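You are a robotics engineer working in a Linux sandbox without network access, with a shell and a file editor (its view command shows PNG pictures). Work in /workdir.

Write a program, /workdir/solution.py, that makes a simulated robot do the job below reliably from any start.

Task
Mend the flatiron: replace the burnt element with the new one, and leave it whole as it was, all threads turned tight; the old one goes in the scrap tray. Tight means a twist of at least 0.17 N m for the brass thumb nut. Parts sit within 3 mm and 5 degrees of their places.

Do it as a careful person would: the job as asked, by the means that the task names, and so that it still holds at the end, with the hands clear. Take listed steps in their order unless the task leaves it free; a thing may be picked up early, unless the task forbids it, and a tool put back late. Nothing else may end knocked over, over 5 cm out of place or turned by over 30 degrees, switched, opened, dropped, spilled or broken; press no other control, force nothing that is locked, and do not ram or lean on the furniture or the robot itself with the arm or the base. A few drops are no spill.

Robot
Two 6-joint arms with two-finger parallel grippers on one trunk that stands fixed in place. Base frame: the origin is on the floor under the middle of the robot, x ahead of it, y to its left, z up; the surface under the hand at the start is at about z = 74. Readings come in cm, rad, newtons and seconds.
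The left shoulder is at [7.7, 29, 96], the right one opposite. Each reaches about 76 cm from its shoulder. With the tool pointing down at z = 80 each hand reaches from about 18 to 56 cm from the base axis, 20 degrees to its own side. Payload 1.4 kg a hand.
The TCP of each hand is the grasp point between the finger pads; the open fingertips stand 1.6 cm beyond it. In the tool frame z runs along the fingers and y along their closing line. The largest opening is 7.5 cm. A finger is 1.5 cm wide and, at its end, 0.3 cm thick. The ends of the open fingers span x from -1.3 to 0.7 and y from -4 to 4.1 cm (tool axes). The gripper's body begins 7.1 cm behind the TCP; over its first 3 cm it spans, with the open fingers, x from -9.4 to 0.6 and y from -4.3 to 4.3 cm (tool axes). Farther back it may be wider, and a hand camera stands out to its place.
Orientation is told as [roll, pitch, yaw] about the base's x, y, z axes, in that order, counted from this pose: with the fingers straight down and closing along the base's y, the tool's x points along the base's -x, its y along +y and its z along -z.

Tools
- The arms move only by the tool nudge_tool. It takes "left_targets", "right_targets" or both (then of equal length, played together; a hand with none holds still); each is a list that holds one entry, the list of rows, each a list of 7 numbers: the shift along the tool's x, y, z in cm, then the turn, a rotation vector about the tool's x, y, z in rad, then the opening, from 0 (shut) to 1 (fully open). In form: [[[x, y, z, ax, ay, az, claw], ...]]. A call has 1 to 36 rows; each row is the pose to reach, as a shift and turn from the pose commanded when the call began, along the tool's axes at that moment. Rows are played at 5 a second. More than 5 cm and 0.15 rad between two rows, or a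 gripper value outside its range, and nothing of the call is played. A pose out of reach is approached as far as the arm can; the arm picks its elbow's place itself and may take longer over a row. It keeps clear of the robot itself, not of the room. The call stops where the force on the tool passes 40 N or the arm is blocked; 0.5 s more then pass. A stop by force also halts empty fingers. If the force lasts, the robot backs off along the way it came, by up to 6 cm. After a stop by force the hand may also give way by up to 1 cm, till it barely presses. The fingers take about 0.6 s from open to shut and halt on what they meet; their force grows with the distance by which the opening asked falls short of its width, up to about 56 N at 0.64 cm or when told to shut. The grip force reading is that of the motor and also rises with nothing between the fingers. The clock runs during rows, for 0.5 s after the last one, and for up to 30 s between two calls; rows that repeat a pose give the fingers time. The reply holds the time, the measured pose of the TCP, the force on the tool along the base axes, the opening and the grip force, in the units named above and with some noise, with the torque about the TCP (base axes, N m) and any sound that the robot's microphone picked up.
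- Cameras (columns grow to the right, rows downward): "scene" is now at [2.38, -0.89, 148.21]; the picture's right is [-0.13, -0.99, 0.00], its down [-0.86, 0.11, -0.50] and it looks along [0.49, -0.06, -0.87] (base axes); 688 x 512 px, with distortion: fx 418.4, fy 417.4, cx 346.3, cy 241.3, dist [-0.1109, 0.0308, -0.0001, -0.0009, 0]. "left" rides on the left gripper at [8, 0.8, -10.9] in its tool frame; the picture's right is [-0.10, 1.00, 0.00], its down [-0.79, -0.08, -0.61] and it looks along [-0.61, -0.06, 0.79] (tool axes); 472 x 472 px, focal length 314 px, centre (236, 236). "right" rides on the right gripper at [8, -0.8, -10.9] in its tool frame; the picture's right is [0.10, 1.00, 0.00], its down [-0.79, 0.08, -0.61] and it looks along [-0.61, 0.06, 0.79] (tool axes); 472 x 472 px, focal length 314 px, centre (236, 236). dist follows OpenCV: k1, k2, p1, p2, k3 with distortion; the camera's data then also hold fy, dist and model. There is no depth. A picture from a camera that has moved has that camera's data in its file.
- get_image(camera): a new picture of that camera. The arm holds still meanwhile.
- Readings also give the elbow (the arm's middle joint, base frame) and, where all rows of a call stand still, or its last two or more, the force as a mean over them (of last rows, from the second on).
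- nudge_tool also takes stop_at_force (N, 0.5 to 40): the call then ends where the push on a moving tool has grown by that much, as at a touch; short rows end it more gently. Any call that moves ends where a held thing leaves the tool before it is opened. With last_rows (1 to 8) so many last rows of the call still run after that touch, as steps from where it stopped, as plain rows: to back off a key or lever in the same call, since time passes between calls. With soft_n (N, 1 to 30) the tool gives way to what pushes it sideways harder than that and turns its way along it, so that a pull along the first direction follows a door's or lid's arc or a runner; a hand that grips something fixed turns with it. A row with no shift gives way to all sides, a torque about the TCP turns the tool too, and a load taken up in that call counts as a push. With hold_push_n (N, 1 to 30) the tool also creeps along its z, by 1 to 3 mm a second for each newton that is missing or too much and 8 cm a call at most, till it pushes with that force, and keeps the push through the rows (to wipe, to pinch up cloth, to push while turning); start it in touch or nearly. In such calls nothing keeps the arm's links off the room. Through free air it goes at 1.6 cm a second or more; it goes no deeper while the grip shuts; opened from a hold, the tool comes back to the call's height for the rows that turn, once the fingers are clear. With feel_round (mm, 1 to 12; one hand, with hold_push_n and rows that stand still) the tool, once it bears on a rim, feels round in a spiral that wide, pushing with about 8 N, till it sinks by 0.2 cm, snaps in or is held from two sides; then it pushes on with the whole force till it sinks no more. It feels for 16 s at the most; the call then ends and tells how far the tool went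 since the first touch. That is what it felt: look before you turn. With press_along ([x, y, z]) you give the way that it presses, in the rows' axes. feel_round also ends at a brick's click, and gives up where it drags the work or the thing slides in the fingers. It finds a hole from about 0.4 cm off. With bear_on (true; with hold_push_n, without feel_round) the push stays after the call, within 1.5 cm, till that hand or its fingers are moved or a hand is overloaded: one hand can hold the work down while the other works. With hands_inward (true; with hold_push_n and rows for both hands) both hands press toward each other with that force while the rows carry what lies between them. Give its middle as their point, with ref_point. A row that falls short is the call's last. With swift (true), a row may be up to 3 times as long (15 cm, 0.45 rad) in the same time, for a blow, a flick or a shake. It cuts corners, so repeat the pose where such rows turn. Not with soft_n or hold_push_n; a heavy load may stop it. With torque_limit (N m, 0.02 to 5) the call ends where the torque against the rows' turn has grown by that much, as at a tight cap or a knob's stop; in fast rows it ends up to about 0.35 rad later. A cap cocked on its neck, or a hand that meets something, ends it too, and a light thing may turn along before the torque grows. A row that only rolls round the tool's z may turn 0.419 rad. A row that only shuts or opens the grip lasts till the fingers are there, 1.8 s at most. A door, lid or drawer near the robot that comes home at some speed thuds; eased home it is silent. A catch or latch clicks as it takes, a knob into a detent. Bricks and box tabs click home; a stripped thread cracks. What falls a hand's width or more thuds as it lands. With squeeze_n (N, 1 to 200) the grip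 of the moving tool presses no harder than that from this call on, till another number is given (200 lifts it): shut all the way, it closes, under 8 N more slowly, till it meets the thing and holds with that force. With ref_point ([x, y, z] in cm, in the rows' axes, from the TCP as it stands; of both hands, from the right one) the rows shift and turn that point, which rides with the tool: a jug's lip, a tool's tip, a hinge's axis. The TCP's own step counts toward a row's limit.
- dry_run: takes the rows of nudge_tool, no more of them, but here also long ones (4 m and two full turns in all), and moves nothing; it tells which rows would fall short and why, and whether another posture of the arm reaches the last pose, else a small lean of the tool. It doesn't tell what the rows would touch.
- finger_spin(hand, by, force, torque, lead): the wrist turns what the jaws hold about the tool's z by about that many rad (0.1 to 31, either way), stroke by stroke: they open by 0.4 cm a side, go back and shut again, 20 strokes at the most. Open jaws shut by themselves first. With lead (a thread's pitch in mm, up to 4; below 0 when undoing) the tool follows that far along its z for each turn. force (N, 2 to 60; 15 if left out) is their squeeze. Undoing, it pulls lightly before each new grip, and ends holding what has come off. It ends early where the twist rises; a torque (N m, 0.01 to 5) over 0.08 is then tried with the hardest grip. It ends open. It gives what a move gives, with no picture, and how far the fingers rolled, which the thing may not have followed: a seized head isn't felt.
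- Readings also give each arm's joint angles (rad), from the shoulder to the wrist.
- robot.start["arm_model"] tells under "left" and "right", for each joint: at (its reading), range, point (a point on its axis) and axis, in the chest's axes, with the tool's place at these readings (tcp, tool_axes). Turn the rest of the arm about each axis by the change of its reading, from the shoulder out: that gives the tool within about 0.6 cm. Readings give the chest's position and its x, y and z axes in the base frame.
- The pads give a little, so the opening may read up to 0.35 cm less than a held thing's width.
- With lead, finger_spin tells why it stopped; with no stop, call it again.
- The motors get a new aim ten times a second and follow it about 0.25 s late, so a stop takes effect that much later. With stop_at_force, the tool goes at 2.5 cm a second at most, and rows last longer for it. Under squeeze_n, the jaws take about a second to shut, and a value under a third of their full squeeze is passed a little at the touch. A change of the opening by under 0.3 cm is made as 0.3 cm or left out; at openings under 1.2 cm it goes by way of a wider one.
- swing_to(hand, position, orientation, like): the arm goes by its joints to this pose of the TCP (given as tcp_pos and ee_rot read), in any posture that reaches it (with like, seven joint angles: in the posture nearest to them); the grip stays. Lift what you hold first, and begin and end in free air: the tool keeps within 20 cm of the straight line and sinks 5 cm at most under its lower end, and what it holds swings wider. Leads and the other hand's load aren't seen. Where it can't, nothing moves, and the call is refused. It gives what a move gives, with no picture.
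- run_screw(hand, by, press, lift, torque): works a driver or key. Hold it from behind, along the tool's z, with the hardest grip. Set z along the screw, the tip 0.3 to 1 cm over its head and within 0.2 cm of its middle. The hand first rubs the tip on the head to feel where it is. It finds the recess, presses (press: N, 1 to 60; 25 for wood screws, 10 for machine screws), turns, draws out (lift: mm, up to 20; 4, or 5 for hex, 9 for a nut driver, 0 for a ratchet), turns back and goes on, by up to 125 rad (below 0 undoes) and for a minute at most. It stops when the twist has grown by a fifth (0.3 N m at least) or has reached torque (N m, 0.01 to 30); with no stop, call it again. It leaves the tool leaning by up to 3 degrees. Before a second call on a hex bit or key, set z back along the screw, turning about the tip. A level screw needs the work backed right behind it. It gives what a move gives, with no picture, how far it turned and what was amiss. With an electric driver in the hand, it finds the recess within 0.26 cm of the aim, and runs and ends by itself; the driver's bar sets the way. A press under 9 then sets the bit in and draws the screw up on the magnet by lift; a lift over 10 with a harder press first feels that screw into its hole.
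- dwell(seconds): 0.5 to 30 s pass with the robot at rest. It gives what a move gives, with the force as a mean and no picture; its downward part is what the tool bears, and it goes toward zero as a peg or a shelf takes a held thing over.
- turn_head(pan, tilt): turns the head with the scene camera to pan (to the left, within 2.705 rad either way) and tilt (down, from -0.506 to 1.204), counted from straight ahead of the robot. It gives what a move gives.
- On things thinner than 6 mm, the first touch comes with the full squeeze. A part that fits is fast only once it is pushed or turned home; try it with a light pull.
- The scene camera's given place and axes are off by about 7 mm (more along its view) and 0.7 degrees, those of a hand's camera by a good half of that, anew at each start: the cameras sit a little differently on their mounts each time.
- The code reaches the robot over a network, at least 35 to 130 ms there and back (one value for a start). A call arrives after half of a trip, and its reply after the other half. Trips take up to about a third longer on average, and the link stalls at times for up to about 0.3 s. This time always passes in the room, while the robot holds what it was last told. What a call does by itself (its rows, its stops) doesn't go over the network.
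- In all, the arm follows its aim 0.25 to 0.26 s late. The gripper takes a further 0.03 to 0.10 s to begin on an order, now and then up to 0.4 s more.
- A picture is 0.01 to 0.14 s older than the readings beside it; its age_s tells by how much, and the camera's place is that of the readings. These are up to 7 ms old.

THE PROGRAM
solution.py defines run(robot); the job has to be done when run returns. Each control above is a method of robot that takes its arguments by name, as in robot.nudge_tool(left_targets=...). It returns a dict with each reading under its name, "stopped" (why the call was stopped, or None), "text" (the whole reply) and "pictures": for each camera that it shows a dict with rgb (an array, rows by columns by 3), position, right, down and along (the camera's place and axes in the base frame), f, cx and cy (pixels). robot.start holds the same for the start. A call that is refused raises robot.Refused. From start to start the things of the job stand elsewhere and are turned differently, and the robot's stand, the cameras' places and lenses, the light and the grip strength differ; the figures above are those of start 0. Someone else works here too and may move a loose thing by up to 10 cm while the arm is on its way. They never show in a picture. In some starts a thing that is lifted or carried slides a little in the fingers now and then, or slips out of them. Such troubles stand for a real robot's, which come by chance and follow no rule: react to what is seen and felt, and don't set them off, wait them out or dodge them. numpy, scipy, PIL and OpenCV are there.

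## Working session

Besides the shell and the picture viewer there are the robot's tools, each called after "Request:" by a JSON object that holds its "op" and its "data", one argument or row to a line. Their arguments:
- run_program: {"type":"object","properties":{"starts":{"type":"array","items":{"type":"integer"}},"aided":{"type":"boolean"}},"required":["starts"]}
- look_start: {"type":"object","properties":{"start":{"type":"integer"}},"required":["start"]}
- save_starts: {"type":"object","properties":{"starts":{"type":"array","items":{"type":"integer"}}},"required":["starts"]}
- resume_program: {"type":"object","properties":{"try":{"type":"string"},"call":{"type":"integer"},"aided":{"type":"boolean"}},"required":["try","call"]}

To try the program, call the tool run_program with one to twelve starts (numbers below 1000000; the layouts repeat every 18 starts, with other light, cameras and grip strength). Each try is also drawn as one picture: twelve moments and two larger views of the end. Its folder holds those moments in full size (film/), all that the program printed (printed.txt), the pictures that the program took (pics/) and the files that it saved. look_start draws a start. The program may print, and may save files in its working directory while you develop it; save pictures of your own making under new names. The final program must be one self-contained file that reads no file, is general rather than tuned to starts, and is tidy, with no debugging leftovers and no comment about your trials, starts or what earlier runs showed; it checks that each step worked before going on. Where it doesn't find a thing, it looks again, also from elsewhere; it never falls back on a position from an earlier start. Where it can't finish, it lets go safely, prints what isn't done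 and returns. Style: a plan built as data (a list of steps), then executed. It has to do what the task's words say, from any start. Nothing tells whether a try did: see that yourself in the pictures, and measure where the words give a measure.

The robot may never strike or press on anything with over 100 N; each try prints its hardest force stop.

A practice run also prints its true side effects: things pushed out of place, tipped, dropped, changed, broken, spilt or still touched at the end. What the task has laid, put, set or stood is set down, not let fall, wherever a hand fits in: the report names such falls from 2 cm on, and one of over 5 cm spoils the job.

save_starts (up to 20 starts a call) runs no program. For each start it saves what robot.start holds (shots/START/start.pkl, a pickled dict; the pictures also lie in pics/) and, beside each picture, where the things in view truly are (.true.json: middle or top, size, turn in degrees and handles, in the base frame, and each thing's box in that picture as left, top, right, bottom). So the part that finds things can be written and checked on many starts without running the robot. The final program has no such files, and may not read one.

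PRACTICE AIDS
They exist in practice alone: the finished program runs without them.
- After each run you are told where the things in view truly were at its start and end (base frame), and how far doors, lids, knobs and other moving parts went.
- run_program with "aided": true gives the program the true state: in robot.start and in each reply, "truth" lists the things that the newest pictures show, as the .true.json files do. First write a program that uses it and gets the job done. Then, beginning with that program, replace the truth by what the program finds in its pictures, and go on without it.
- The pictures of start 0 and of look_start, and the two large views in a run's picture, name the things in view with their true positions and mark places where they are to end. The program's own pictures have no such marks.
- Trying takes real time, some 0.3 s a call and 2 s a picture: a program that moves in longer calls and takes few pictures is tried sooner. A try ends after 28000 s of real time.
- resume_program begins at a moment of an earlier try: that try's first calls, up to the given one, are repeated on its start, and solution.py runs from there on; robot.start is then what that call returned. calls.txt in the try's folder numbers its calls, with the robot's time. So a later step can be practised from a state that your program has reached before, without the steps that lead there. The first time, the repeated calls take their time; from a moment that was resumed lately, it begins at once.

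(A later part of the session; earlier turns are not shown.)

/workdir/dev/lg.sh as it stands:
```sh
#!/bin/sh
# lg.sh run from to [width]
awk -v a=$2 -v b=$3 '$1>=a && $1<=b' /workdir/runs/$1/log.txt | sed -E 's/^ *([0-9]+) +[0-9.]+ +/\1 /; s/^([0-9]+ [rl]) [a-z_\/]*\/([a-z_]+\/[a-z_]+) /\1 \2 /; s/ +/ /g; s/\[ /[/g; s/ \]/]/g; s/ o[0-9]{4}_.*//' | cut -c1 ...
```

Request:
{"op": "run_program", "data": {
  "starts": [125,126,127,128,129,130,131,132,133,134],
  "aided": true
}}

```text
start 125: the program ran to its end; ended at 1390 s after 1128 calls; force stops 0; side effects: none; picture: runs/026_start125/film.png
truly, at the start (base frame, cm): soleplate middle [48.0, -12.1, 80.9], turned -81.0 degrees; new element middle [61.1, -47.6, 76.6], turned -91.0 degrees; chrome cover middle [48.0, -12.1, 78.0], turned -81.0 degrees; red heat knob middle [47.9, -11.2, 80.9], turned -81.0 degrees; black iron handle middle [47.8, -11.0, 82.9], turned -81.0 degrees; brass thumb nut middle [47.2, -6.6, 86.3], turned -81.0 degrees; brass thumb nut middle [48.6, -15.9, 86.3], turned -81.0 degrees; scrap top [61.4, 11.7, 75.3], turned -91.0 degrees; iron repair board middle [51.8, -17.1, 74.8], turned -91.0 degrees; scrap tray middle [61.4, 11.7, 76.3], turned -91.0 degrees
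truly, at the end (base frame, cm): soleplate middle [48.0, -12.1, 80.9], turned -81.0 degrees; chrome cover middle [48.1, -12.1, 78.0], turned -81.0 degrees; red heat knob middle [47.9, -11.3, 80.9], turned -80.0 degrees; black iron handle middle [47.8, -11.0, 82.9], turned -81.0 degrees; brass thumb nut middle [47.1, -6.6, 86.3], turned -75.0 degrees; brass thumb nut middle [48.6, -15.9, 86.3], turned 90.0 degrees; burnt element middle [62.1, 11.8, 76.2], turned -92.0 degrees; scrap top [61.4, 11.7, 75.3], turned -91.0 degrees; iron repair board middle [51.8, -17.1, 74.8], turned -91.0 degrees
The iron is mended.

start 126: the program ran to its end; ended at 1107 s after 939 calls; force stops 0; side effects: none; picture: runs/026_start126/film.png
truly, at the start (base frame, cm): soleplate middle [40.8, -5.1, 80.9], turned -92.0 degrees; new element middle [43.9, -39.2, 76.6], turned -91.0 degrees; chrome cover middle [40.8, -5.1, 78.0], turned -92.0 degrees; red heat knob middle [40.8, -4.1, 80.9], turned -92.0 degrees; black iron handle middle [40.8, -3.9, 82.9], turned -92.0 degrees; brass thumb nut middle [40.9, 0.6, 86.3], turned -92.0 degrees; brass thumb nut middle [40.7, -8.8, 86.3], turned -92.0 degrees; iron repair board middle [34.2, -8.8, 74.8], turned -91.0 degrees; scrap tray middle [43.5, 20.1, 76.3], turned -91.0 degrees; iron leaflet middle [59.9, -9.1, 87.3], turned -91.0 degrees
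truly, at the end (base frame, cm): soleplate middle [34.1, -24.0, 81.3], turned 140.0 degrees; new element middle [34.1, -24.3, 77.0], turned 139.0 degrees; pressure plate middle [33.2, -23.6, 77.1], turned 139.0 degrees; thermostat middle [34.8, -24.7, 79.3], turned 139.0 degrees; chrome cover middle [37.7, -9.9, 77.2], turned 170.0 degrees; red heat knob middle [40.5, -18.5, 75.5], turned -107.0 degrees; black iron handle middle [29.5, -44.0, 77.5], turned -155.0 degrees; brass thumb nut middle [29.9, 15.1, 75.7], turned -93.0 degrees; brass thumb nut middle [24.4, 9.5, 75.7], turned 71.0 degrees; burnt element middle [31.1, 1.8, 75.8], turned 21.0 degrees; scrap top [43.5, 20.1, 75.3], turned -91.0 degrees; scrap tray middle [43.5, 20.1, 76.3], turned -91.0 degrees; iron repair board middle [34.2, -8.8, 74.8], turned -91.0 degrees
Couldn't put on the thermostat: the thermostat doesn't go on.
Couldn't put on the thermostat: the thermostat doesn't sit right.
Couldn't put on the thermostat: the thermostat is not to be seen.
Couldn't put on the thermostat: the right hand is held up.
Couldn't put on the thermostat: the right hand is held up.
Couldn't put on the thermostat: the thermostat has been moved.
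Couldn't put on the thermostat: the right hand doesn't get to its place.
Couldn't put on the thermostat: the right hand is held up.
Not done: put on the thermostat; put on the cover; put on the knob; put on the handle; tighten the rear nut; scrap the burnt element; lay the nut over; tighten the front nut; put the iron back; inspect the iron; draw the hands back.

start 127: the program ran to its end; ended at 1579 s after 1235 calls; force stops 0; side effects: none; picture: runs/026_start127/film.png
truly, at the start (base frame, cm): soleplate middle [35.2, -12.1, 80.9], turned -50.0 degrees; new element middle [51.2, -46.2, 76.6], turned -87.0 degrees; chrome cover middle [35.2, -12.1, 78.0], turned -50.0 degrees; red heat knob middle [34.6, -11.4, 80.9], turned -50.0 degrees; black iron handle middle [34.4, -11.2, 82.9], turned -50.0 degrees; brass thumb nut middle [31.5, -7.8, 86.3], turned -50.0 degrees; brass thumb nut middle [37.6, -15.0, 86.3], turned -50.0 degrees; scrap top [46.9, 12.9, 75.3], turned -87.0 degrees; iron repair board middle [39.5, -16.5, 74.8], turned -87.0 degrees; scrap tray middle [46.9, 12.9, 76.3], turned -87.0 degrees; iron leaflet middle [65.2, -15.1, 87.3], turned -87.0 degrees
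truly, at the end (base frame, cm): soleplate middle [35.0, -12.0, 80.9], turned -49.0 degrees; chrome cover middle [34.9, -12.0, 78.0], turned -49.0 degrees; red heat knob middle [34.4, -11.3, 80.9], turned -49.0 degrees; black iron handle middle [34.1, -11.1, 82.9], turned -49.0 degrees; brass thumb nut middle [31.3, -7.7, 86.3], turned -51.0 degrees; brass thumb nut middle [37.4, -14.9, 86.3], turned 105.0 degrees; burnt element middle [46.7, 12.6, 76.2], turned -88.0 degrees; scrap top [47.0, 12.9, 75.3], turned -87.0 degrees; iron repair board middle [39.5, -16.5, 74.8], turned -87.0 degrees; scrap tray middle [47.0, 12.9, 76.3], turned -87.0 degrees
The iron is mended.

start 128: the program ran to its end; ended at 1545 s after 1190 calls; force stops 0; side effects: none; picture: runs/026_start128/film.png
truly, at the start (base frame, cm): soleplate middle [38.6, -1.7, 80.9], turned -89.0 degrees; new element middle [44.7, -38.4, 76.6], turned -89.0 degrees; chrome cover middle [38.6, -1.7, 78.0], turned -89.0 degrees; red heat knob middle [38.5, -0.8, 80.9], turned -89.0 degrees; black iron handle middle [38.5, -0.5, 82.9], turned -89.0 degrees; brass thumb nut middle [38.5, 3.9, 86.3], turned -89.0 degrees; brass thumb nut middle [38.6, -5.5, 86.3], turned -89.0 degrees; scrap top [42.3, 20.9, 75.3], turned -89.0 degrees; iron repair board middle [34.0, -8.3, 74.8], turned -89.0 degrees; scrap tray middle [42.3, 20.9, 76.3], turned -89.0 degrees; iron leaflet middle [59.7, -7.7, 87.3], turned -89.0 degrees
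truly, at the end (base frame, cm): soleplate middle [38.5, -1.5, 80.9], turned -89.0 degrees; chrome cover middle [38.4, -1.5, 78.0], turned -89.0 degrees; red heat knob middle [38.4, -0.6, 80.9], turned -88.0 degrees; black iron handle middle [38.4, -0.3, 82.9], turned -89.0 degrees; brass thumb nut middle [38.3, 4.1, 86.3], turned -79.0 degrees; brass thumb nut middle [38.5, -5.3, 86.3], turned -89.0 degrees; burnt element middle [42.4, 20.5, 76.2], turned 92.0 degrees; scrap top [42.3, 20.9, 75.3], turned -89.0 degrees; scrap tray middle [42.3, 20.9, 76.3], turned -89.0 degrees; iron repair board middle [34.0, -8.3, 74.8], turned -89.0 degrees
Couldn't take off the plate: the right arm was stopped: stopped in row 1 (right hand): the held thing left the tool; the commanded pose is now the measured one.
The iron is mended.

start 129: the program ran to its end; ended at 1828 s after 1363 calls; force stops 0; side effects: none; picture: runs/026_start129/film.png
truly, at the start (base frame, cm): soleplate middle [41.1, -1.8, 80.9], turned -86.0 degrees; new element middle [55.9, -37.3, 76.6], turned -87.0 degrees; chrome cover middle [41.1, -1.8, 78.0], turned -86.0 degrees; red heat knob middle [41.0, -0.8, 80.9], turned -86.0 degrees; black iron handle middle [41.0, -0.6, 82.9], turned -86.0 degrees; brass thumb nut middle [40.7, 3.8, 86.3], turned -86.0 degrees; brass thumb nut middle [41.3, -5.5, 86.3], turned -86.0 degrees; scrap top [51.9, 21.9, 75.3], turned -87.0 degrees; iron repair board middle [44.3, -7.5, 74.8], turned -87.0 degrees; scrap tray middle [51.9, 21.9, 76.3], turned -87.0 degrees
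truly, at the end (base frame, cm): soleplate middle [41.1, -1.5, 80.9], turned -86.0 degrees; chrome cover middle [41.2, -1.4, 78.0], turned -86.0 degrees; red heat knob middle [41.1, -0.5, 80.9], turned -86.0 degrees; black iron handle middle [41.2, -0.3, 82.9], turned -86.0 degrees; brass thumb nut middle [40.8, 4.1, 86.3], turned -85.0 degrees; brass thumb nut middle [41.4, -5.3, 86.3], turned -95.0 degrees; burnt element middle [52.7, 21.7, 76.2], turned -87.0 degrees; scrap top [51.9, 21.9, 75.3], turned -87.0 degrees; scrap tray middle [51.9, 21.9, 76.3], turned -87.0 degrees
Couldn't tighten the front nut: the front nut is not to be seen.
Couldn't tighten the front nut: the front nut is not to be seen.
The iron is mended.

start 130: the program ran to its end; ended at 1684 s after 1231 calls; force stops 0; side effects: none; picture: runs/026_start130/film.png
truly, at the start (base frame, cm): soleplate middle [43.9, -1.7, 80.9], turned -73.0 degrees; new element middle [49.1, -36.6, 76.6], turned -88.0 degrees; chrome cover middle [43.9, -1.7, 78.0], turned -73.0 degrees; red heat knob middle [43.6, -0.8, 80.9], turned -73.0 degrees; black iron handle middle [43.5, -0.6, 82.9], turned -73.0 degrees; brass thumb nut middle [42.2, 3.7, 86.3], turned -73.0 degrees; brass thumb nut middle [45.0, -5.3, 86.3], turned -73.0 degrees; scrap top [45.8, 22.6, 75.3], turned -88.0 degrees; iron repair board middle [37.9, -6.7, 74.8], turned -88.0 degrees; scrap tray middle [45.8, 22.6, 76.3], turned -88.0 degrees; iron leaflet middle [63.6, -5.7, 87.3], turned -88.0 degrees
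truly, at the end (base frame, cm): soleplate middle [43.5, -1.8, 80.9], turned -73.0 degrees; chrome cover middle [43.6, -1.8, 78.0], turned -73.0 degrees; red heat knob middle [43.4, -0.9, 80.9], turned -73.0 degrees; black iron handle middle [43.3, -0.7, 82.9], turned -73.0 degrees; brass thumb nut middle [41.9, 3.6, 86.3], turned -61.0 degrees; brass thumb nut middle [44.6, -5.4, 86.3], turned -79.0 degrees; burnt element middle [45.9, 22.6, 76.2], turned -88.0 degrees; scrap top [45.8, 22.6, 75.3], turned -88.0 degrees; scrap tray middle [45.8, 22.6, 76.3], turned -88.0 degrees; iron repair board middle [37.9, -6.8, 74.8], turned -88.0 degrees
Couldn't put on the new element: the new element doesn't come to rest in its place.
Couldn't tighten the front nut: the front nut isn't as it was put.
The iron is mended.

start 131: the program ran to its end; ended at 1594 s after 1295 calls; force stops 0; side effects: none; picture: runs/026_start131/film.png
truly, at the start (base frame, cm): soleplate middle [42.3, -11.0, 80.9], turned -93.0 degrees; new element middle [57.0, -47.4, 76.6], turned -93.0 degrees; chrome cover middle [42.3, -11.0, 78.0], turned -93.0 degrees; red heat knob middle [42.4, -10.1, 80.9], turned -93.0 degrees; black iron handle middle [42.4, -9.8, 82.9], turned -93.0 degrees; brass thumb nut middle [42.6, -5.4, 86.3], turned -93.0 degrees; brass thumb nut middle [42.1, -14.8, 86.3], turned -93.0 degrees; scrap top [59.0, 11.8, 75.3], turned -93.0 degrees; iron repair board middle [48.5, -16.7, 74.8], turned -93.0 degrees; scrap tray middle [59.0, 11.8, 76.3], turned -93.0 degrees
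truly, at the end (base frame, cm): soleplate middle [42.0, -11.0, 80.9], turned -93.0 degrees; chrome cover middle [42.1, -10.9, 78.0], turned -93.0 degrees; red heat knob middle [42.2, -10.2, 80.9], turned -93.0 degrees; black iron handle middle [42.2, -9.8, 82.9], turned -93.0 degrees; brass thumb nut middle [42.4, -5.4, 86.3], turned -100.0 degrees; brass thumb nut middle [41.8, -14.8, 86.3], turned -99.0 degrees; burnt element middle [59.2, 11.7, 76.2], turned -94.0 degrees; scrap top [59.0, 11.8, 75.3], turned -93.0 degrees; iron repair board middle [48.5, -16.7, 74.8], turned -93.0 degrees
Couldn't put on the handle: the handle has been moved.
Couldn't tighten the front nut: the front nut isn't as it was put.
The iron is mended.

start 132: the program ran to its end; ended at 1651 s after 1265 calls; force stops 0; side effects: none; picture: runs/026_start132/film.png
truly, at the start (base frame, cm): soleplate middle [42.1, -13.1, 80.9], turned -45.0 degrees; new element middle [54.9, -47.5, 76.6], turned -88.0 degrees; chrome cover middle [42.1, -13.1, 78.0], turned -45.0 degrees; red heat knob middle [41.5, -12.4, 80.9], turned -45.0 degrees; black iron handle middle [41.3, -12.2, 82.9], turned -45.0 degrees; brass thumb nut middle [38.1, -9.1, 86.3], turned -45.0 degrees; brass thumb nut middle [44.8, -15.7, 86.3], turned -45.0 degrees; scrap top [51.6, 11.7, 75.3], turned -88.0 degrees; iron repair board middle [43.7, -17.6, 74.8], turned -88.0 degrees; scrap tray middle [51.6, 11.7, 76.3], turned -88.0 degrees; iron leaflet middle [69.4, -16.6, 87.3], turned -88.0 degrees
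truly, at the end (base frame, cm): soleplate middle [42.0, -13.0, 80.9], turned -45.0 degrees; chrome cover middle [42.0, -12.9, 78.0], turned -45.0 degrees; red heat knob middle [41.4, -12.3, 80.9], turned -44.0 degrees; black iron handle middle [41.2, -12.2, 82.9], turned -44.0 degrees; brass thumb nut middle [38.0, -9.1, 86.3], turned -52.0 degrees; brass thumb nut middle [44.7, -15.7, 86.3], turned -122.0 degrees; burnt element middle [51.5, 11.4, 76.2], turned -88.0 degrees; scrap top [51.6, 11.7, 75.3], turned -88.0 degrees; iron repair board middle [43.7, -17.6, 74.8], turned -88.0 degrees
Couldn't put on the new element: the right arm was stopped: stopped in row 1 (right hand): the held thing left the tool; the commanded pose is now the measured one.
Couldn't put on the knob: the knob has been moved.
The iron is mended.

start 133: the program ran to its end; ended at 1648 s after 1308 calls; force stops 0; side effects: none; picture: runs/026_start133/film.png
truly, at the start (base frame, cm): soleplate middle [49.0, -13.1, 80.9], turned -85.0 degrees; new element middle [58.3, -47.9, 76.6], turned -90.0 degrees; chrome cover middle [49.0, -13.1, 78.0], turned -85.0 degrees; red heat knob middle [49.0, -12.1, 80.9], turned -85.0 degrees; black iron handle middle [48.9, -11.9, 82.9], turned -85.0 degrees; brass thumb nut middle [48.5, -7.5, 86.3], turned -85.0 degrees; brass thumb nut middle [49.4, -16.8, 86.3], turned -85.0 degrees; scrap top [57.2, 11.4, 75.3], turned -90.0 degrees; iron repair board middle [48.3, -17.6, 74.8], turned -90.0 degrees; scrap tray middle [57.2, 11.4, 76.3], turned -90.0 degrees
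truly, at the end (base frame, cm): soleplate middle [48.8, -13.0, 80.9], turned -84.0 degrees; chrome cover middle [48.8, -12.9, 78.0], turned -84.0 degrees; red heat knob middle [48.7, -12.1, 80.9], turned -85.0 degrees; black iron handle middle [48.6, -11.8, 82.9], turned -84.0 degrees; brass thumb nut middle [48.2, -7.4, 86.3], turned -89.0 degrees; brass thumb nut middle [49.2, -16.7, 86.3], turned 58.0 degrees; burnt element middle [57.5, 11.3, 76.2], turned -91.0 degrees; scrap top [57.2, 11.4, 75.3], turned -90.0 degrees; iron repair board middle [48.3, -17.6, 74.8], turned -90.0 degrees
Couldn't put on the cover: the cover has been moved.
Couldn't lay the nut over: the front nut is not to be seen.
Couldn't lay the nut over: the front nut is not to be seen.
Couldn't lay the nut over: the front nut is not to be seen.
Couldn't tighten the front nut: the front nut isn't as it was put.
The iron is mended.

start 134: the program ran to its end; ended at 988 s after 804 calls; force stops 0; side effects: none; picture: runs/026_start134/film.png
truly, at the start (base frame, cm): soleplate middle [45.9, 2.4, 80.9], turned -98.0 degrees; new element middle [47.0, -32.7, 76.6], turned -94.0 degrees; chrome cover middle [45.9, 2.4, 78.0], turned -98.0 degrees; red heat knob middle [46.1, 3.4, 80.9], turned -98.0 degrees; black iron handle middle [46.1, 3.6, 82.9], turned -98.0 degrees; brass thumb nut middle [46.7, 8.0, 86.3], turned -98.0 degrees; brass thumb nut middle [45.4, -1.3, 86.3], turned -98.0 degrees; scrap top [50.6, 26.5, 75.3], turned -94.0 degrees; iron repair board middle [39.3, -1.8, 74.8], turned -94.0 degrees; scrap tray middle [50.6, 26.5, 76.3], turned -94.0 degrees; iron leaflet middle [65.0, -3.7, 87.3], turned -94.0 degrees
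truly, at the end (base frame, cm): soleplate middle [28.2, -45.2, 80.6], turned -139.0 degrees; new element middle [28.4, -44.8, 76.4], turned -139.0 degrees; pressure plate middle [27.6, -45.6, 76.5], turned -139.0 degrees; thermostat middle [29.0, -44.6, 78.7], turned -139.0 degrees; chrome cover middle [29.4, 6.9, 77.2], turned -116.0 degrees; red heat knob middle [47.4, -13.6, 75.5], turned -97.0 degrees; black iron handle middle [27.9, -27.1, 76.2], turned -168.0 degrees; brass thumb nut middle [39.0, -14.1, 75.7], turned -132.0 degrees; brass thumb nut middle [40.0, -38.5, 75.7], turned -150.0 degrees; burnt element middle [42.4, 1.1, 75.8], turned -152.0 degrees; scrap top [50.6, 26.5, 75.3], turned -94.0 degrees; scrap tray middle [50.6, 26.5, 76.3], turned -94.0 degrees
Couldn't put on the thermostat: the thermostat doesn't sit right.
Couldn't put on the thermostat: the thermostat is not to be seen.
Couldn't put on the thermostat: the thermostat is not to be seen.
Couldn't put on the thermostat: the thermostat is not to be seen.
Couldn't put on the thermostat: the thermostat is not to be seen.
Couldn't put on the thermostat: the thermostat is not to be seen.
Couldn't put on the thermostat: the thermostat is not to be seen.
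Couldn't put on the thermostat: the thermostat is not to be seen.
Not done: put on the thermostat; put on the cover; put on the knob; put on the handle; tighten the rear nut; scrap the burnt element; lay the nut over; tighten the front nut; put the iron back; inspect the iron; draw the hands back.
```

```bash
cd /workdir; for s in 125 126 127 128 129 130 131 132 133 134; do echo == $s; grep -E -A2 "DEPTH thermostat|LOWER thermostat|SITS thermostat" runs/026_start$s/log.txt | grep -v -E "T soleplate|^--" | grep -E "thermostat" | awk '{ $2=""; print }' | paste - - | sed -E 's/o0[0-9]+_[a-z_]+//; s/thermostat//g' | cut -c1-150 | tail -n +3 | head -14; done
```

```text
== 125
588  DEPTH  -0.02 [-0.67 0.14 0.82 y-0.1 t[ 0.2 -0.3]]	588  T  [39.7, -25.5, 79.8] -116.0 1 [77.6, 82.0]
595  DEPTH  0.02 [-0.10 0.27 0.78 y-0.1 t[ 0.3 -0.7]]	595  T  [39.6, -26.0, 79.8] -116.0 2 [77.6, 82.0]
597  DEPTH  0.03 [-0.23 0.53 0.77 y0.2 t[ 0.5 -0.8]]	597  T  [39.8, -26.0, 79.8] -115.0 2 [77.6, 82.0]
604  DEPTH  0.02 [-0.02 0.13 0.78 y-0.2 t[ 0.3 -0.5]]	604  T  [39.4, -26.1, 79.8] -116.0 2 [77.6, 82.0]
606  DEPTH  0.05 [-0.12 0.33 0.75 y0.1 t[ 0.4 -0.3]]	606  T  [39.6, -26.1, 79.8] -115.0 2 [77.6, 82.0]
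613  DEPTH  -0.02 [-0.04 -0.12 0.82 y-0.1 t[ 0.4 -0.6]]	613  T  [39.2, -26.0, 79.8] -116.0 2 [77.6, 82.0]
615  DEPTH  0.02 [-0.16 0.09 0.78 y0.1 t[ 0.4 -0.5]]	615  T  [39.4, -25.9, 79.8] -115.0 2 [77.6, 82.0]
623  DEPTH  0.71 [0.13 0.03 0.09 y-0.0 t[-0.1 -0.3]]	623  T  [39.3, -26.1, 79.1] -116.0 2 [76.9, 81.3]
624  LOWER  [-0.08 0.02 -0.00 y-0.4 t[ 0.5 -0.2]]	624  T  [39.3, -26.1, 79.0] -116.0 2 [76.8, 81.2]
633  SITS  True [ 0.07 -0.13 -0.2 ][ 0. 0. -0.] 1.0 1.0 	633  T  [39.3, -26.1, 78.9] -116.0 0 [76.8, 81.1]
== 126
530  DEPTH  -0.13 [-0.47 0.02 0.93 y0.1 t[-0. -0.1]]	530  T  [28.0, -25.4, 79.9] -77.0 5 [77.6, 82.1]
538  DEPTH  0.17 [0.03 0.12 0.63 y-0.2 t[ 0.1 -0.1]]	538  T  [28.1, -25.8, 79.6] -77.0 5 [77.4, 81.9]
540  DEPTH  0.16 [0.02 0.14 0.64 y0.2 t[0.3 0.1]]	540  T  [28.1, -25.9, 79.6] -77.0 5 [77.4, 81.9]
546  DEPTH  0.18 [-0.06 0.05 0.62 y-0.0 t[-0.2 -0.3]]	546  T  [28.0, -25.8, 79.6] -77.0 6 [77.3, 81.9]
548  DEPTH  0.18 [-0.04 0.06 0.62 y0.1 t[-0.1 -0.4]]	548  T  [28.0, -25.8, 79.6] -77.0 6 [77.3, 81.9]
555  DEPTH  -0.05 [0.09 0.06 0.85 y-0.1 t[ 0. -0.3]]	555  T  [28.0, -25.9, 79.8] -77.0 6 [77.6, 82.1]
557  DEPTH  -0.06 [0.11 0.05 0.86 y-0.1 t[ 0. -0.1]]	557  T  [28.0, -26.0, 79.8] -77.0 5 [77.6, 82.1]
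565  DEPTH  -0.08 [-0.11 -0.15 0.88 y0.2 t[ 0.1 -0.6]]	565  T  [27.8, -25.8, 79.9] -77.0 6 [77.6, 82.2]
567  DEPTH  -0.07 [-0.14 -0.15 0.87 y0.5 t[ 0.4 -0.4]]	567  T  [27.8, -25.8, 79.9] -77.0 5 [77.6, 82.2]
574  DEPTH  -0.06 [0.17 -0.24 0.86 y-0.2 t[-0.1 0.1]]	574  T  [27.8, -26.1, 79.9] -77.0 5 [77.6, 82.2]
576  DEPTH  -0.07 [0.17 -0.25 0.87 y-0.0 t[0.1 0.1]]	576  T  [27.7, -26.1, 79.9] -77.0 5 [77.6, 82.2]
586  DEPTH  -0.06 [-0.37 -0.01 0.86 y-0.1 t[-0.2 0.1]]	586  T  [28.0, -25.5, 79.9] -77.0 5 [77.6, 82.2]
593  DEPTH  -0.01 [0.14 -0.02 0.81 y0.2 t[ 0. -0.3]]	593  T  [28.0, -26.0, 79.8] -77.0 5 [77.5, 82.1]
595  DEPTH  0.0 [0.18 -0.05 0.80 y0.1 t[-0.1 -0.3]]	595  T  [28.0, -26.0, 79.8] -77.0 5 [77.5, 82.1]
== 127
533  DEPTH  0.2 [-0.51 0.04 0.60 y-0.0 t[ 0.1 -0.1]]	533  T  [32.5, -22.5, 79.8] -111.0 1 [77.6, 81.9]
541  DEPTH  0.59 [0.06 0.00 0.21 y-0.0 t[-0.1 0.1]]	541  T  [32.4, -23.0, 79.1] -111.0 1 [77.0, 81.3]
542  LOWER  [-0.09 0.17 0.12 y0.1 t[ 0.1 -0.1]]	542  T  [32.4, -23.0, 79.1] -111.0 1 [77.0, 81.3]
551  SITS  True [ 0.05 -0.06 -0.19][ 0. 0. -0.] 1.0 1.0 	551  T  [32.4, -23.1, 78.9] -111.0 0 [76.8, 81.1]
== 128
553  DEPTH  0.4 [-0.59 0.24 0.40 y0.2 t[ 0.1 -0.3]]	553  T  [25.9, -18.2, 79.8] -88.0 1 [77.6, 82.0]
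560  DEPTH  0.44 [0.02 -0.04 0.36 y0.1 t[ 0. -0.]]	560  T  [25.5, -18.9, 79.3] -88.0 1 [77.1, 81.5]
562  DEPTH  0.48 [0.02 -0.05 0.32 y0.1 t[ 0.1 -0.1]]	562  T  [25.5, -18.9, 79.3] -88.0 1 [77.2, 81.5]
563  LOWER  [-0.03 0.15 0.27 y0.1 t[ 0.1 -0.2]]	563  T  [25.5, -18.9, 79.3] -88.0 1 [77.1, 81.5]
572  SITS  True [-0.03 -0.1 -0.14][ 0. 0. -0.] 1.0 1.0 	572  T  [25.5, -19.0, 78.9] -88.0 0 [76.8, 81.1]
== 129
545  DEPTH  -0.04 [-0.55 0.21 0.84 y-0.0 t[-0. -0.4]]	545  T  [34.5, -19.7, 79.9] -98.0 7 [77.6, 82.3]
551  DEPTH  0.3 [-0.07 0.24 0.50 y0.1 t[ 0.4 -1. ]]	551  T  [34.4, -20.2, 79.6] -98.0 8 [77.3, 81.9]
553  DEPTH  0.32 [-0.14 0.31 0.48 y-0.1 t[ 0.5 -1.5]]	553  T  [34.4, -20.2, 79.6] -98.0 8 [77.2, 81.9]
559  DEPTH  0.27 [-0.10 0.08 0.53 y-0.0 t[ 0. -0.3]]	559  T  [34.3, -20.2, 79.6] -98.0 6 [77.3, 81.9]
561  DEPTH  0.71 [-0.08 0.06 0.09 y-0.1 t[-0. -0.5]]	561  T  [34.2, -20.1, 79.1] -98.0 7 [76.8, 81.4]
562  LOWER  [-0.03 -0.04 -0.03 y0.3 t[ 0.1 -0.3]]	562  T  [34.2, -20.1, 79.1] -98.0 6 [76.8, 81.4]
571  SITS  True [ 0.09 0.03 -0.16][-0. 0. 0.] 1.0 1.0 	571  T  [34.2, -20.0, 78.9] -98.0 0 [76.8, 81.1]
== 130
598  DEPTH  0.02 [-0.54 0.05 0.78 y0.0 t[ 0.3 -0.2]]	598  T  [28.6, -23.1, 79.8] -91.0 1 [77.6, 81.9]
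607  DEPTH  -0.02 [0.10 0.09 0.82 y0.1 t[-0.1 -0.2]]	607  T  [28.7, -23.7, 79.7] -91.0 1 [77.5, 81.9]
609  DEPTH  0.61 [0.13 0.02 0.19 y0.2 t[-0.1 -0.2]]	609  T  [28.7, -23.7, 79.0] -90.0 1 [76.9, 81.2]
610  LOWER  [-0.03 0.01 0.08 y0.1 t[-0.1 0.1]]	610  T  [28.7, -23.7, 79.0] -90.0 1 [76.8, 81.2]
619  SITS  True [ 0.11 -0.01 -0.21][-0. 0. -0.] 1.0 1.0 	619  T  [28.7, -23.8, 78.9] -90.0 0 [76.8, 81.1]
== 131
576  DEPTH  0.03 [-0.65 0.09 0.77 y0.0 t[ 0.3 -0.2]]	576  T  [36.7, -25.4, 79.8] -122.0 1 [77.6, 81.9]
584  DEPTH  -0.0 [-0.05 0.20 0.80 y-0.0 t[0.2 0. ]]	584  T  [36.4, -26.0, 79.8] -122.0 0 [77.6, 81.9]
586  DEPTH  0.02 [-0.17 0.39 0.78 y-0.0 t[0.4 0.1]]	586  T  [36.6, -25.9, 79.8] -122.0 0 [77.6, 81.9]
594  DEPTH  0.0 [-0.15 0.07 0.80 y0.0 t[ 0.2 -0.4]]	594  T  [36.3, -25.8, 79.8] -122.0 1 [77.6, 82.0]
596  DEPTH  0.03 [-0.32 0.33 0.77 y0.2 t[ 0.5 -0.5]]	596  T  [36.6, -25.8, 79.8] -122.0 1 [77.6, 82.0]
603  DEPTH  0.0 [-0.04 0.10 0.80 y-0.1 t[ 0.3 -0.5]]	603  T  [36.2, -25.9, 79.8] -122.0 2 [77.6, 82.0]
605  DEPTH  0.03 [-0.16 0.26 0.77 y0.2 t[ 0.5 -0.4]]	605  T  [36.5, -25.9, 79.8] -122.0 2 [77.6, 82.0]
612  DEPTH  -0.0 [0.04 0.01 0.80 y0.0 t[ 0.5 -0.6]]	612  T  [36.1, -25.9, 79.8] -122.0 2 [77.6, 82.0]
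614  DEPTH  0.03 [-0.11 0.19 0.77 y0.2 t[ 0.9 -0.8]]	614  T  [36.3, -25.9, 79.8] -122.0 2 [77.6, 82.0]
623  DEPTH  0.03 [0.05 -0.37 0.77 y0.2 t[-0.1 0.1]]	623  T  [35.8, -25.7, 79.8] -122.0 1 [77.6, 82.0]
625  DEPTH  0.03 [-0.08 -0.21 0.77 y0.4 t[0.1 0. ]]	625  T  [36.0, -25.7, 79.8] -122.0 2 [77.6, 82.0]
636  DEPTH  0.04 [-0.63 0.13 0.76 y0.1 t[ 0.2 -0.2]]	636  T  [36.6, -25.5, 79.8] -122.0 2 [77.6, 82.0]
643  DEPTH  -0.03 [-0.15 0.01 0.83 y0.1 t[ 0.5 -0.8]]	643  T  [36.2, -25.9, 79.8] -122.0 3 [77.6, 82.0]
645  DEPTH  -0.02 [-0.34 0.31 0.82 y0.2 t[ 0.8 -1.3]]	645  T  [36.5, -25.9, 79.8] -122.0 3 [77.6, 82.0]
== 132
581  DEPTH  0.47 [-0.43 0.07 0.33 y-0.0 t[-0.1 -0.1]]	581  T  [34.8, -24.1, 79.8] -121.0 0 [77.6, 81.9]
588  DEPTH  0.05 [0.01 -0.09 0.75 y-0.0 t[-0.2 0.3]]	588  T  [34.5, -24.5, 79.8] -121.0 0 [77.6, 81.9]
590  DEPTH  0.0 [-0.18 0.09 0.80 y-0.1 t[0.1 0.1]]	590  T  [34.8, -24.4, 79.7] -121.0 0 [77.6, 81.9]
596  DEPTH  -0.0 [-0.23 0.46 0.80 y-0.2 t[ 0.8 -0.4]]	596  T  [35.1, -24.6, 79.8] -121.0 1 [77.6, 82.0]
598  DEPTH  0.01 [-0.38 0.59 0.79 y0.0 t[ 0.8 -0.3]]	598  T  [35.2, -24.6, 79.8] -121.0 1 [77.6, 81.9]
606  DEPTH  -0.0 [-0.04 0.15 0.80 y-0.1 t[ 0.2 -0.4]]	606  T  [34.7, -24.6, 79.8] -121.0 1 [77.6, 81.9]
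608  DEPTH  0.06 [-0.16 0.19 0.74 y0.1 t[ 0. -0.3]]	608  T  [34.8, -24.5, 79.7] -121.0 0 [77.6, 81.9]
614  DEPTH  -0.02 [0.02 0.14 0.82 y-0.1 t[ 0.5 -0.9]]	614  T  [34.7, -24.6, 79.8] -121.0 1 [77.6, 82.0]
616  DEPTH  0.04 [-0.16 0.30 0.76 y-0.2 t[ 0.7 -1.2]]	616  T  [34.9, -24.6, 79.7] -121.0 2 [77.5, 81.9]
625  DEPTH  0.02 [-0.16 -0.24 0.78 y-0.0 t[ 0.1 -0.1]]	625  T  [34.5, -24.3, 79.8] -121.0 1 [77.6, 81.9]
627  DEPTH  0.03 [-0.34 -0.11 0.77 y0.3 t[ 0.4 -0. ]]	627  T  [34.6, -24.2, 79.8] -121.0 1 [77.6, 81.9]
637  DEPTH  0.1 [-0.59 0.01 0.70 y-0.0 t[ 0.2 -0.2]]	637  T  [34.9, -23.9, 79.7] -121.0 1 [77.6, 81.9]
645  DEPTH  -0.05 [0.21 -0.01 0.85 y-0.2 t[ 0.4 -0.1]]	645  T  [34.5, -24.7, 79.8] -121.0 1 [77.6, 82.0]
647  DEPTH  -0.03 [0.03 0.14 0.83 y-0.2 t[ 0.5 -0.1]]	647  T  [34.7, -24.6, 79.8] -121.0 1 [77.6, 81.9]
== 133
581  DEPTH  -0.22 [-0.66 0.28 1.02 y-0.1 t[ 0.3 -0.6]]	581  T  [38.5, -25.1, 79.8] -123.0 4 [77.6, 82.1]
588  DEPTH  0.51 [0.07 0.05 0.29 y-0.1 t[ 0.1 -0.4]]	588  T  [37.9, -25.6, 79.3] -123.0 4 [77.1, 81.6]
590  LOWER  [-0.03 0.19 -0.15 y-0.2 t[0.4 0. ]]	590  T  [37.9, -25.6, 79.0] -123.0 3 [76.8, 81.2]
599  SITS  True [ 0.02 -0.05 -0.1 ][-0. -0. -0.] 1.0 1.0 	599  T  [38.0, -25.6, 78.9] -124.0 0 [76.8, 81.1]
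== 134
536  DEPTH  -0.26 [-0.56 0.17 1.06 y-0.1 t[-0. -0.2]]	536  T  [30.0, -17.4, 79.9] -79.0 5 [77.6, 82.1]
544  DEPTH  -0.01 [0.05 0.07 0.81 y-0.1 t[-0.1 -0.2]]	544  T  [29.9, -18.0, 79.9] -79.0 5 [77.6, 82.1]
546  DEPTH  0.17 [0.02 0.21 0.63 y-0.1 t[-0.1 -0.3]]	546  T  [30.0, -17.9, 79.6] -79.0 5 [77.4, 81.9]
553  DEPTH  0.2 [-0.10 0.15 0.60 y-0.0 t[ 0.1 -0.4]]	553  T  [29.9, -17.9, 79.6] -79.0 5 [77.4, 81.9]
555  DEPTH  0.18 [-0.13 0.31 0.62 y0.2 t[-0. -0.6]]	555  T  [30.1, -17.8, 79.6] -79.0 5 [77.4, 81.9]
563  DEPTH  0.7 [-0.04 -0.17 0.10 y0.0 t[-0.1 -0.3]]	563  T  [29.7, -17.9, 79.1] -79.0 5 [76.8, 81.3]
564  LOWER  [-0.07 0.04 0.04 y0.1 t[ 0.1 -0.2]]	564  T  [29.7, -17.9, 79.0] -79.0 4 [76.8, 81.3]
```

View /workdir/runs/026_start134/film.png

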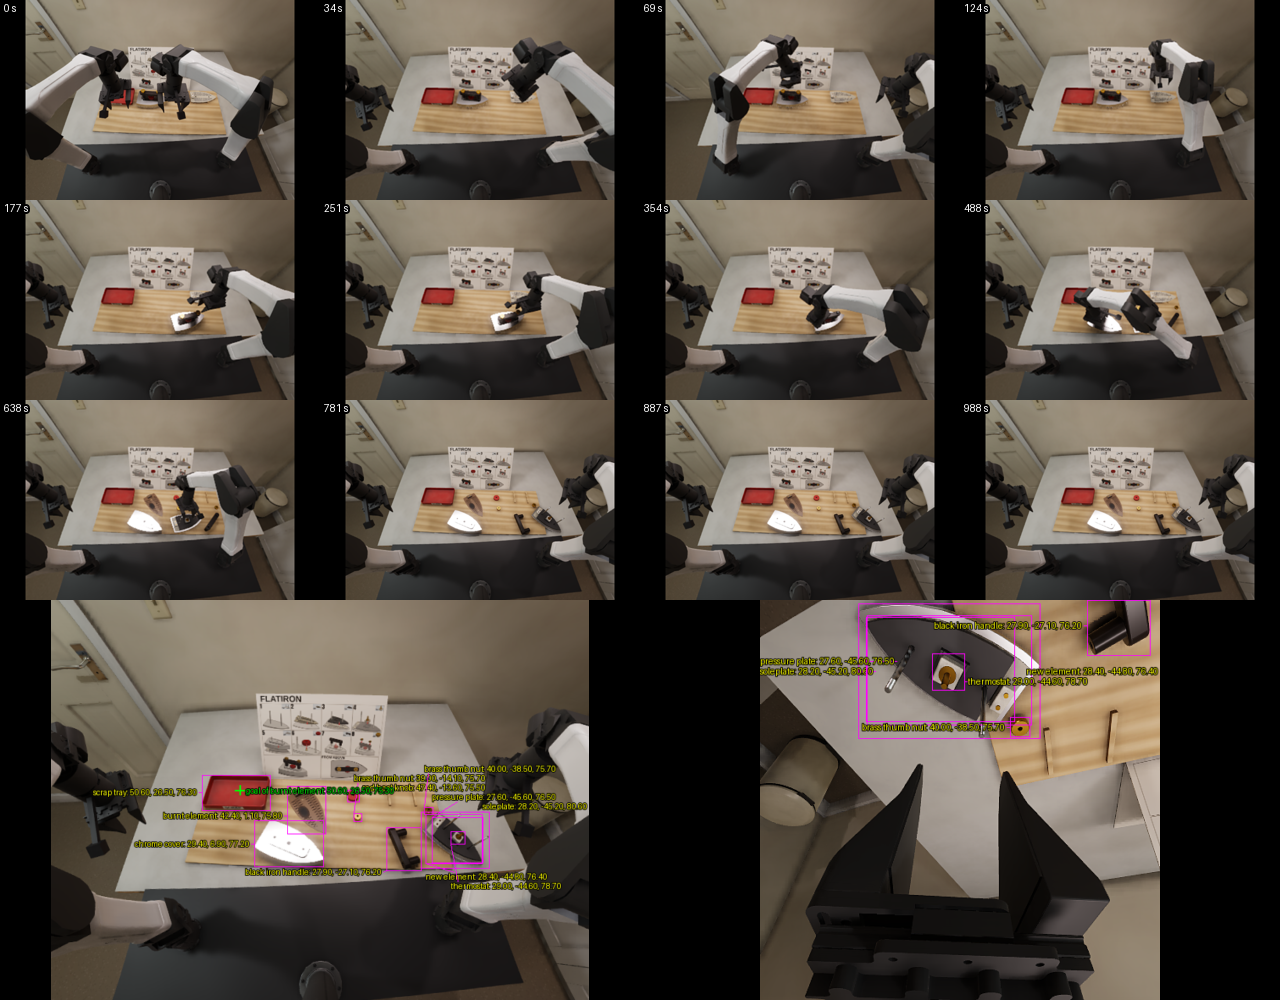

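```bash
cd /workdir; sh dev/lg.sh 026_start134 562 578 210 | grep -v -E " T (chrome|red|brass|burnt|scrap|iron rep|new)" | cut -c1-185; echo; grep -n "TROUBLE" runs/026_start126/log.txt | head
```

```text
562 r touch_tips/steer 4 [29.05 -17.81 80.00 y-168.8 t[-6.6 -1.8]] lag [0.15 0.14 0.35][-0.1 -0.4 -0.] F [0.5, 0.1, 1.3] tw -0.02 g 2.7 42.3
563 GRASP thermostat d [-0. 0. -0.][0. -0.1 0.] nom [-0.01 0. 0.25][-0.1 4.7 0.3] share [0.95] [29.05 -17.86 77.11 y-79.0 t[-0. 0.5]]
563 T thermostat [29.7, -17.9, 79.1] -79.0 5 [76.8, 81.3]
563 DEPTH thermostat 0.7 [-0.04 -0.17 0.10 y0.0 t[-0.1 -0.3]]
563 T soleplate [30.0, -18.8, 80.9] -79.0 0 [74.9, 86.9]
563 T thermostat [29.7, -17.9, 79.1] -79.0 5 [76.8, 81.3]
564 r lower/steer 2 [29.10 -17.77 79.89 y-168.6 t[-6.8 -1.7]] lag [0.18 0.19 0.94][-0.1 -0.6 0.2] F [0.0, -0.4, 4.3] tw 0.0 g 2.7 42.3
564 LOWER thermostat [-0.07 0.04 0.04 y0.1 t[0.1 -0.2]]
564 T soleplate [30.0, -18.8, 80.9] -79.0 0 [74.9, 86.9]
564 T thermostat [29.7, -17.9, 79.0] -79.0 4 [76.8, 81.3]
565 r put_on/let_go 1 [29.03 -17.82 79.99 y-168.7 t[-6.9 -1.9]] lag [-0.07 -0.05 0.1][-0.1 0.1 -0.] F [1.1, 0.3, 0.4] tw 0.02 g 2.7 43.1
566 r let_go/set_fingers 1 [29.04 -17.85 79.99 y-168.6 t[-6.8 -2.1]] lag [-0.05 -0.08 0.1][-0.4 0. 0.1] F [-0.5, -1.1, -0.4] tw 0.03 g 3.83 0.1
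567 r glide/steer 3 [29.31 -17.78 80.64 y-168.5 t[-6.4 -2.1]] lag [0.21 -0.01 -1.51][-0.3 -0.4 0.1] F [-1.0, -0.5, -10.1] tw 0.01 g 3.83 0.0
568 r glide/steer 4 [29.23 -17.84 84.43 y-168.6 t[-6.5 -2.]] lag [0.4 0. -1.59][-0.2 -0.6 0.2] F [-0.5, 0.1, -9.7] tw 0.02 g 3.83 0.0
569 r glide/steer 3 [29.18 -17.91 86.52 y-168.7 t[-6.8 -2.4]] lag [0.54 -0.06 -1.76][-0.5 -0.6 0.2] F [0.0, -0.6, -9.1] tw 0.01 g 3.83 0.0
570 r glide/steer 3 [29.15 -17.80 88.87 y-168.7 t[-6.9 -2.1]] lag [0.64 0. -1.68][-0.5 -0.5 0.1] F [-0.6, 0.1, -8.9] tw 0.01 g 3.83 0.0
571 r glide/steer 3 [29.09 -17.80 91.17 y-168.7 t[-6.8 -2.1]] lag [0.69 0.06 -1.64][-0.5 -0.5 -0.] F [0.5, 0.0, -9.6] tw 0.02 g 3.83 0.0
572 r put_on/snapshot 1 [29.10 -17.82 91.16 y-168.8 t[-6.8 -2.2]] lag [0.7 0.04 -1.65][-0.6 -0.5 -0.1] F [-0.6, -0.4, -9.3] tw 0.02 g 3.83 0.1
573 SEE soleplate False [31.00 -19.67 75.10 y-73.9 t[0.3 0.4]] d [1.59 -0.81 -0.01][-0. 0. 5.2] score [0.41 0.39 0.39] share [0.17 0.14 0.21 0.09 0.19] view [0.95 0.96 0.95 0.99 0.93] 0
573 T soleplate [30.0, -18.8, 91.9] -79.0 0 [85.9, 98.0]
573 TROUBLE the thermostat doesn't sit right
573 RECOVER
573 T soleplate [30.0, -18.8, 91.9] -79.0 0 [85.9, 98.0]
573 T pressure plate [30.2, -19.8, 87.8] -79.0 0 [87.0, 88.7]
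573 T thermostat [29.8, -17.9, 90.0] -79.0 0 [87.8, 92.1]
573 T black iron handle [27.6, -32.7, 77.5] 135.0 0 [74.9, 80.1]
574 r travel/swing 8 [27.26 -41.97 99.75 y151.6 t[8.4 -5.1]] lag [0.26 0.03 -0.25][-0.5 0.1 0.1] F [0.6, -0.8, 0.4] tw 0.01 g 4.39 0.1
577 r travel/swing 8 [32.93 -18.47 92.46 y-168.8 t[-5.4 -10.9]] lag [-0.03 -0.21 0.12][0.2 -0.2 -0.1] F [-1.1, -0.7, -0.4] tw 0.0 g 4.39 0.1
578 r views/snapshot 1 [32.92 -18.45 92.45 y-168.8 t[-5.4 -10.9]] lag [-0.04 -0.19 0.11][0.2 -0.2 -0.1] F [-0.6, 0.3, -0.3] tw 0.01 g 4.39 0.1

1139: 740  881.5 TROUBLE the thermostat doesn't go on
1251: 804  951.5 TROUBLE the thermostat doesn't sit right
1298: 836  986.7 TROUBLE the thermostat is not to be seen
1346: 868 1019.7 TROUBLE the right hand is held up
1381: 888 1042.1 TROUBLE the right hand is held up
1418: 909 1067.9 TROUBLE the thermostat has been moved
1450: 926 1085.7 TROUBLE the right hand doesn't get to its place
1476: 937 1103.0 TROUBLE the right hand is held up
```

```bash
cd /workdir; sh dev/lg.sh 026_start134 496 537 210 | grep -v -E " T (chrome|red|black|brass|burnt|scrap|iron rep|new|sole|press)|glide/steer" | cut -c1-200
```

```text
499 r grip/set_fingers 1 [29.22 -17.88 79.67 y-169.1 t[-11.9 -2.7]] lag [-0.01 0.02 0.24][0.1 0.1 -0.4] F [-0.5, -1.0, 0.4] tw 0.02 g 2.7 43.3
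500 r take/lift 1 [29.19 -17.87 79.77 y-169.1 t[-12. -2.7]] lag [-0.03 0.01 -0.2][0. 0.1 -0.] F [-1.0, 1.0, 0.0] tw -0.01 g 2.7 44.2
503 GRASP thermostat d [0.18 -0.01 0.04][0.1 5.6 0.] nom [0.08 -0.01 -0.04][-0. 5.3 0.1] share [0.61 0.62 0.95] [28.93 -17.95 80.15 y-79.0 t[6.1 1.7]]
503 T thermostat [29.8, -18.0, 81.9] -79.0 0 [79.8, 84.1]
504 r set_down/travel 5 [29.27 -17.70 92.29 y-168.9 t[-12. -2.8]] lag [-0.09 0.18 -0.14][-0. 0.5 0.2] F [-1.0, 0.0, -1.4] tw 0.02 g 2.7 43.7
505 r travel/swing 13 [35.09 -31.89 80.50 y-130.4 t[-4.4 -4.6]] lag [0.03 0.04 0.06][0.1 0.4 -0.4] F [1.2, 0.3, -1.1] tw -0.01 g 2.7 43.4
506 GRASP thermostat d [-0.04 0. -0.][-0. -0.1 -0.] nom [0.04 -0.01 -0.04][-0. 5.2 0.1] share [0.84] [35.08 -31.89 77.96 y-40.5 t[0.4 -0.2]]
506 T thermostat [35.7, -32.0, 79.7] -41.0 6 [77.4, 82.0]
507 r lower/steer 3 [35.19 -31.98 79.10 y-130.2 t[-3.4 -4.7]] lag [0.16 0.01 0.26][0.1 -0.1 -0.5] F [1.0, -0.3, -0.6] tw 0.0 g 2.7 43.6
508 r lower/steer 3 [35.12 -32.03 77.89 y-129.9 t[-3.6 -4.8]] lag [0.24 -0.06 0.51][0. -0.5 -0.3] F [0.6, 1.3, 3.3] tw -0.02 g 2.7 43.6
509 r lower/steer 2 [35.14 -32.03 77.82 y-130.0 t[-3.8 -4.9]] lag [0.34 -0.13 1.14][-0. -0.6 -0.2] F [0.1, 0.7, 7.5] tw 0.0 g 2.7 43.6
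509 LOWER thermostat [0.13 0.01 0.38 y0.1 t[-0.2 -0.]]
509 T thermostat [35.7, -32.1, 77.2] -40.0 6 [74.9, 79.5]
510 r set_down/let_go 1 [35.12 -32.07 77.98 y-130.0 t[-4. -5.]] lag [-0.02 -0.04 0.16][-0.2 0.1 -0.1] F [0.6, -0.7, -0.1] tw 0.0 g 2.7 43.3
511 r let_go/set_fingers 1 [35.10 -32.09 77.95 y-130.0 t[-4.1 -5.1]] lag [-0.04 -0.06 0.13][-0.2 0.3 -0.] F [-0.5, -0.2, 0.9] tw -0.02 g 4.39 0.0
514 STEP 17 put on the thermostat 1834
514 TAKE right thermostat 1.6 0.2 1.6
515 r travel/swing 2 [35.17 -31.93 83.70 y-130.2 t[-7.3 -8.5]] lag [-0.09 -0.01 0.17][0.4 -0. -0.1] F [-1.6, -0.1, 0.4] tw 0.0 g 4.39 0.0
516 r glance/snapshot 1 [35.18 -31.91 83.71 y-130.2 t[-7.3 -8.5]] lag [-0.08 0.01 0.18][0.4 -0. -0.1] F [-0.3, -0.8, 0.2] tw 0.0 g 4.39 0.0
517 SEE thermostat True [35.14 -32.05 75.41 y-38.9 t[-0. 0.3]] d [0.01 0.04 -0.03][-0. 0. 1.2] score [0.84 0.49 0.45] share [0.86 0.76 0.43 0.87 0.87] view [1. 1. 1. 1. 1.] 0.1s
517 T thermostat [35.9, -31.9, 77.0] -40.0 0 [74.9, 79.2]
522 r grip/set_fingers 1 [35.29 -31.86 78.00 y-128.7 t[-6.9 -9.1]] lag [0.25 0.11 0.31][0.1 -0.2 0.1] F [0.6, -0.1, 1.2] tw 0.01 g 2.7 43.0
523 r take/lift 1 [35.06 -31.90 78.13 y-128.5 t[-7.7 -9.2]] lag [-0.24 -0.04 -0.16][-0.1 0.7 0.] F [0.1, 0.4, -0.6] tw 0.04 g 2.7 42.4
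526 GRASP thermostat d [0.12 -0. 0.02][0. 5.7 0.] nom [0.16 0. 0.03][-0.1 5.9 0.3] share [0.68 0.59 0.91] [34.97 -32.18 78.36 y-39.0 t[3.7 4.8]]
526 T thermostat [35.8, -32.0, 80.0] -39.0 0 [77.8, 82.1]
527 r hover_over_seat/travel 2 [35.21 -31.87 83.31 y-128.7 t[-7. -9.2]] lag [-0.03 -0.03 -0.23][-0.1 0.4 -0.] F [0.7, 0.9, -1.1] tw -0.01 g 2.7 42.8
528 r travel/swing 11 [29.47 -18.01 92.62 y-169.0 t[-6. -1.6]] lag [0.21 -0.19 0.24][-0. 0.1 -0.1] F [1.4, 0.2, -0.3] tw -0.03 g 2.7 43.1
529 r hover_over_seat/travel 4 [29.68 -17.74 85.09 y-168.9 t[-5.6 -1.5]] lag [0.42 0.08 0.35][0.1 -0.3 -0.1] F [-0.1, 0.2, 0.5] tw 0.01 g 2.7 42.7
530 GRASP thermostat d [-0. -0.01 0.][0. -0.1 0.] nom [0.16 -0. 0.04][-0.1 5.8 0.3] share [0.95] [29.61 -17.79 82.46 y-79.1 t[0.1 0.4]]
530 T thermostat [30.3, -17.9, 84.2] -80.0 6 [81.9, 86.5]
530 SEE soleplate True [29.40 -18.86 75.11 y-79.0 t[0.3 0.4]] d [0.12 0.03 -0.13][0. -0.2 0.] score [0.65 0.51 0.5] share [0.95 0.59 0.46 0.95 0.94] view [0.92 0.92 0.91 0.92 0.91] 0.2s
530 FEEL
536 r touch_tips/steer 5 [29.39 -17.23 80.67 y-168.8 t[-5.6 -1.6]] lag [0.32 0. 1.32][-0.1 -0.3 -0.2] F [0.7, -0.3, 6.9] tw 0.03 g 2.7 42.4
536 DEPTH thermostat -0.26 [-0.56 0.17 1.06 y-0.1 t[-0. -0.2]]
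536 T thermostat [30.0, -17.4, 79.9] -79.0 5 [77.6, 82.1]
537 r thread_on/feel_tip 2 [28.89 -17.46 81.11 y-168.8 t[-6.7 -2.1]] lag [-0.17 -0.24 -0.22][-0.5 0.7 -0.2] F [0.3, 0.6, -1.3] tw 0.0 g 2.7 42.4
```

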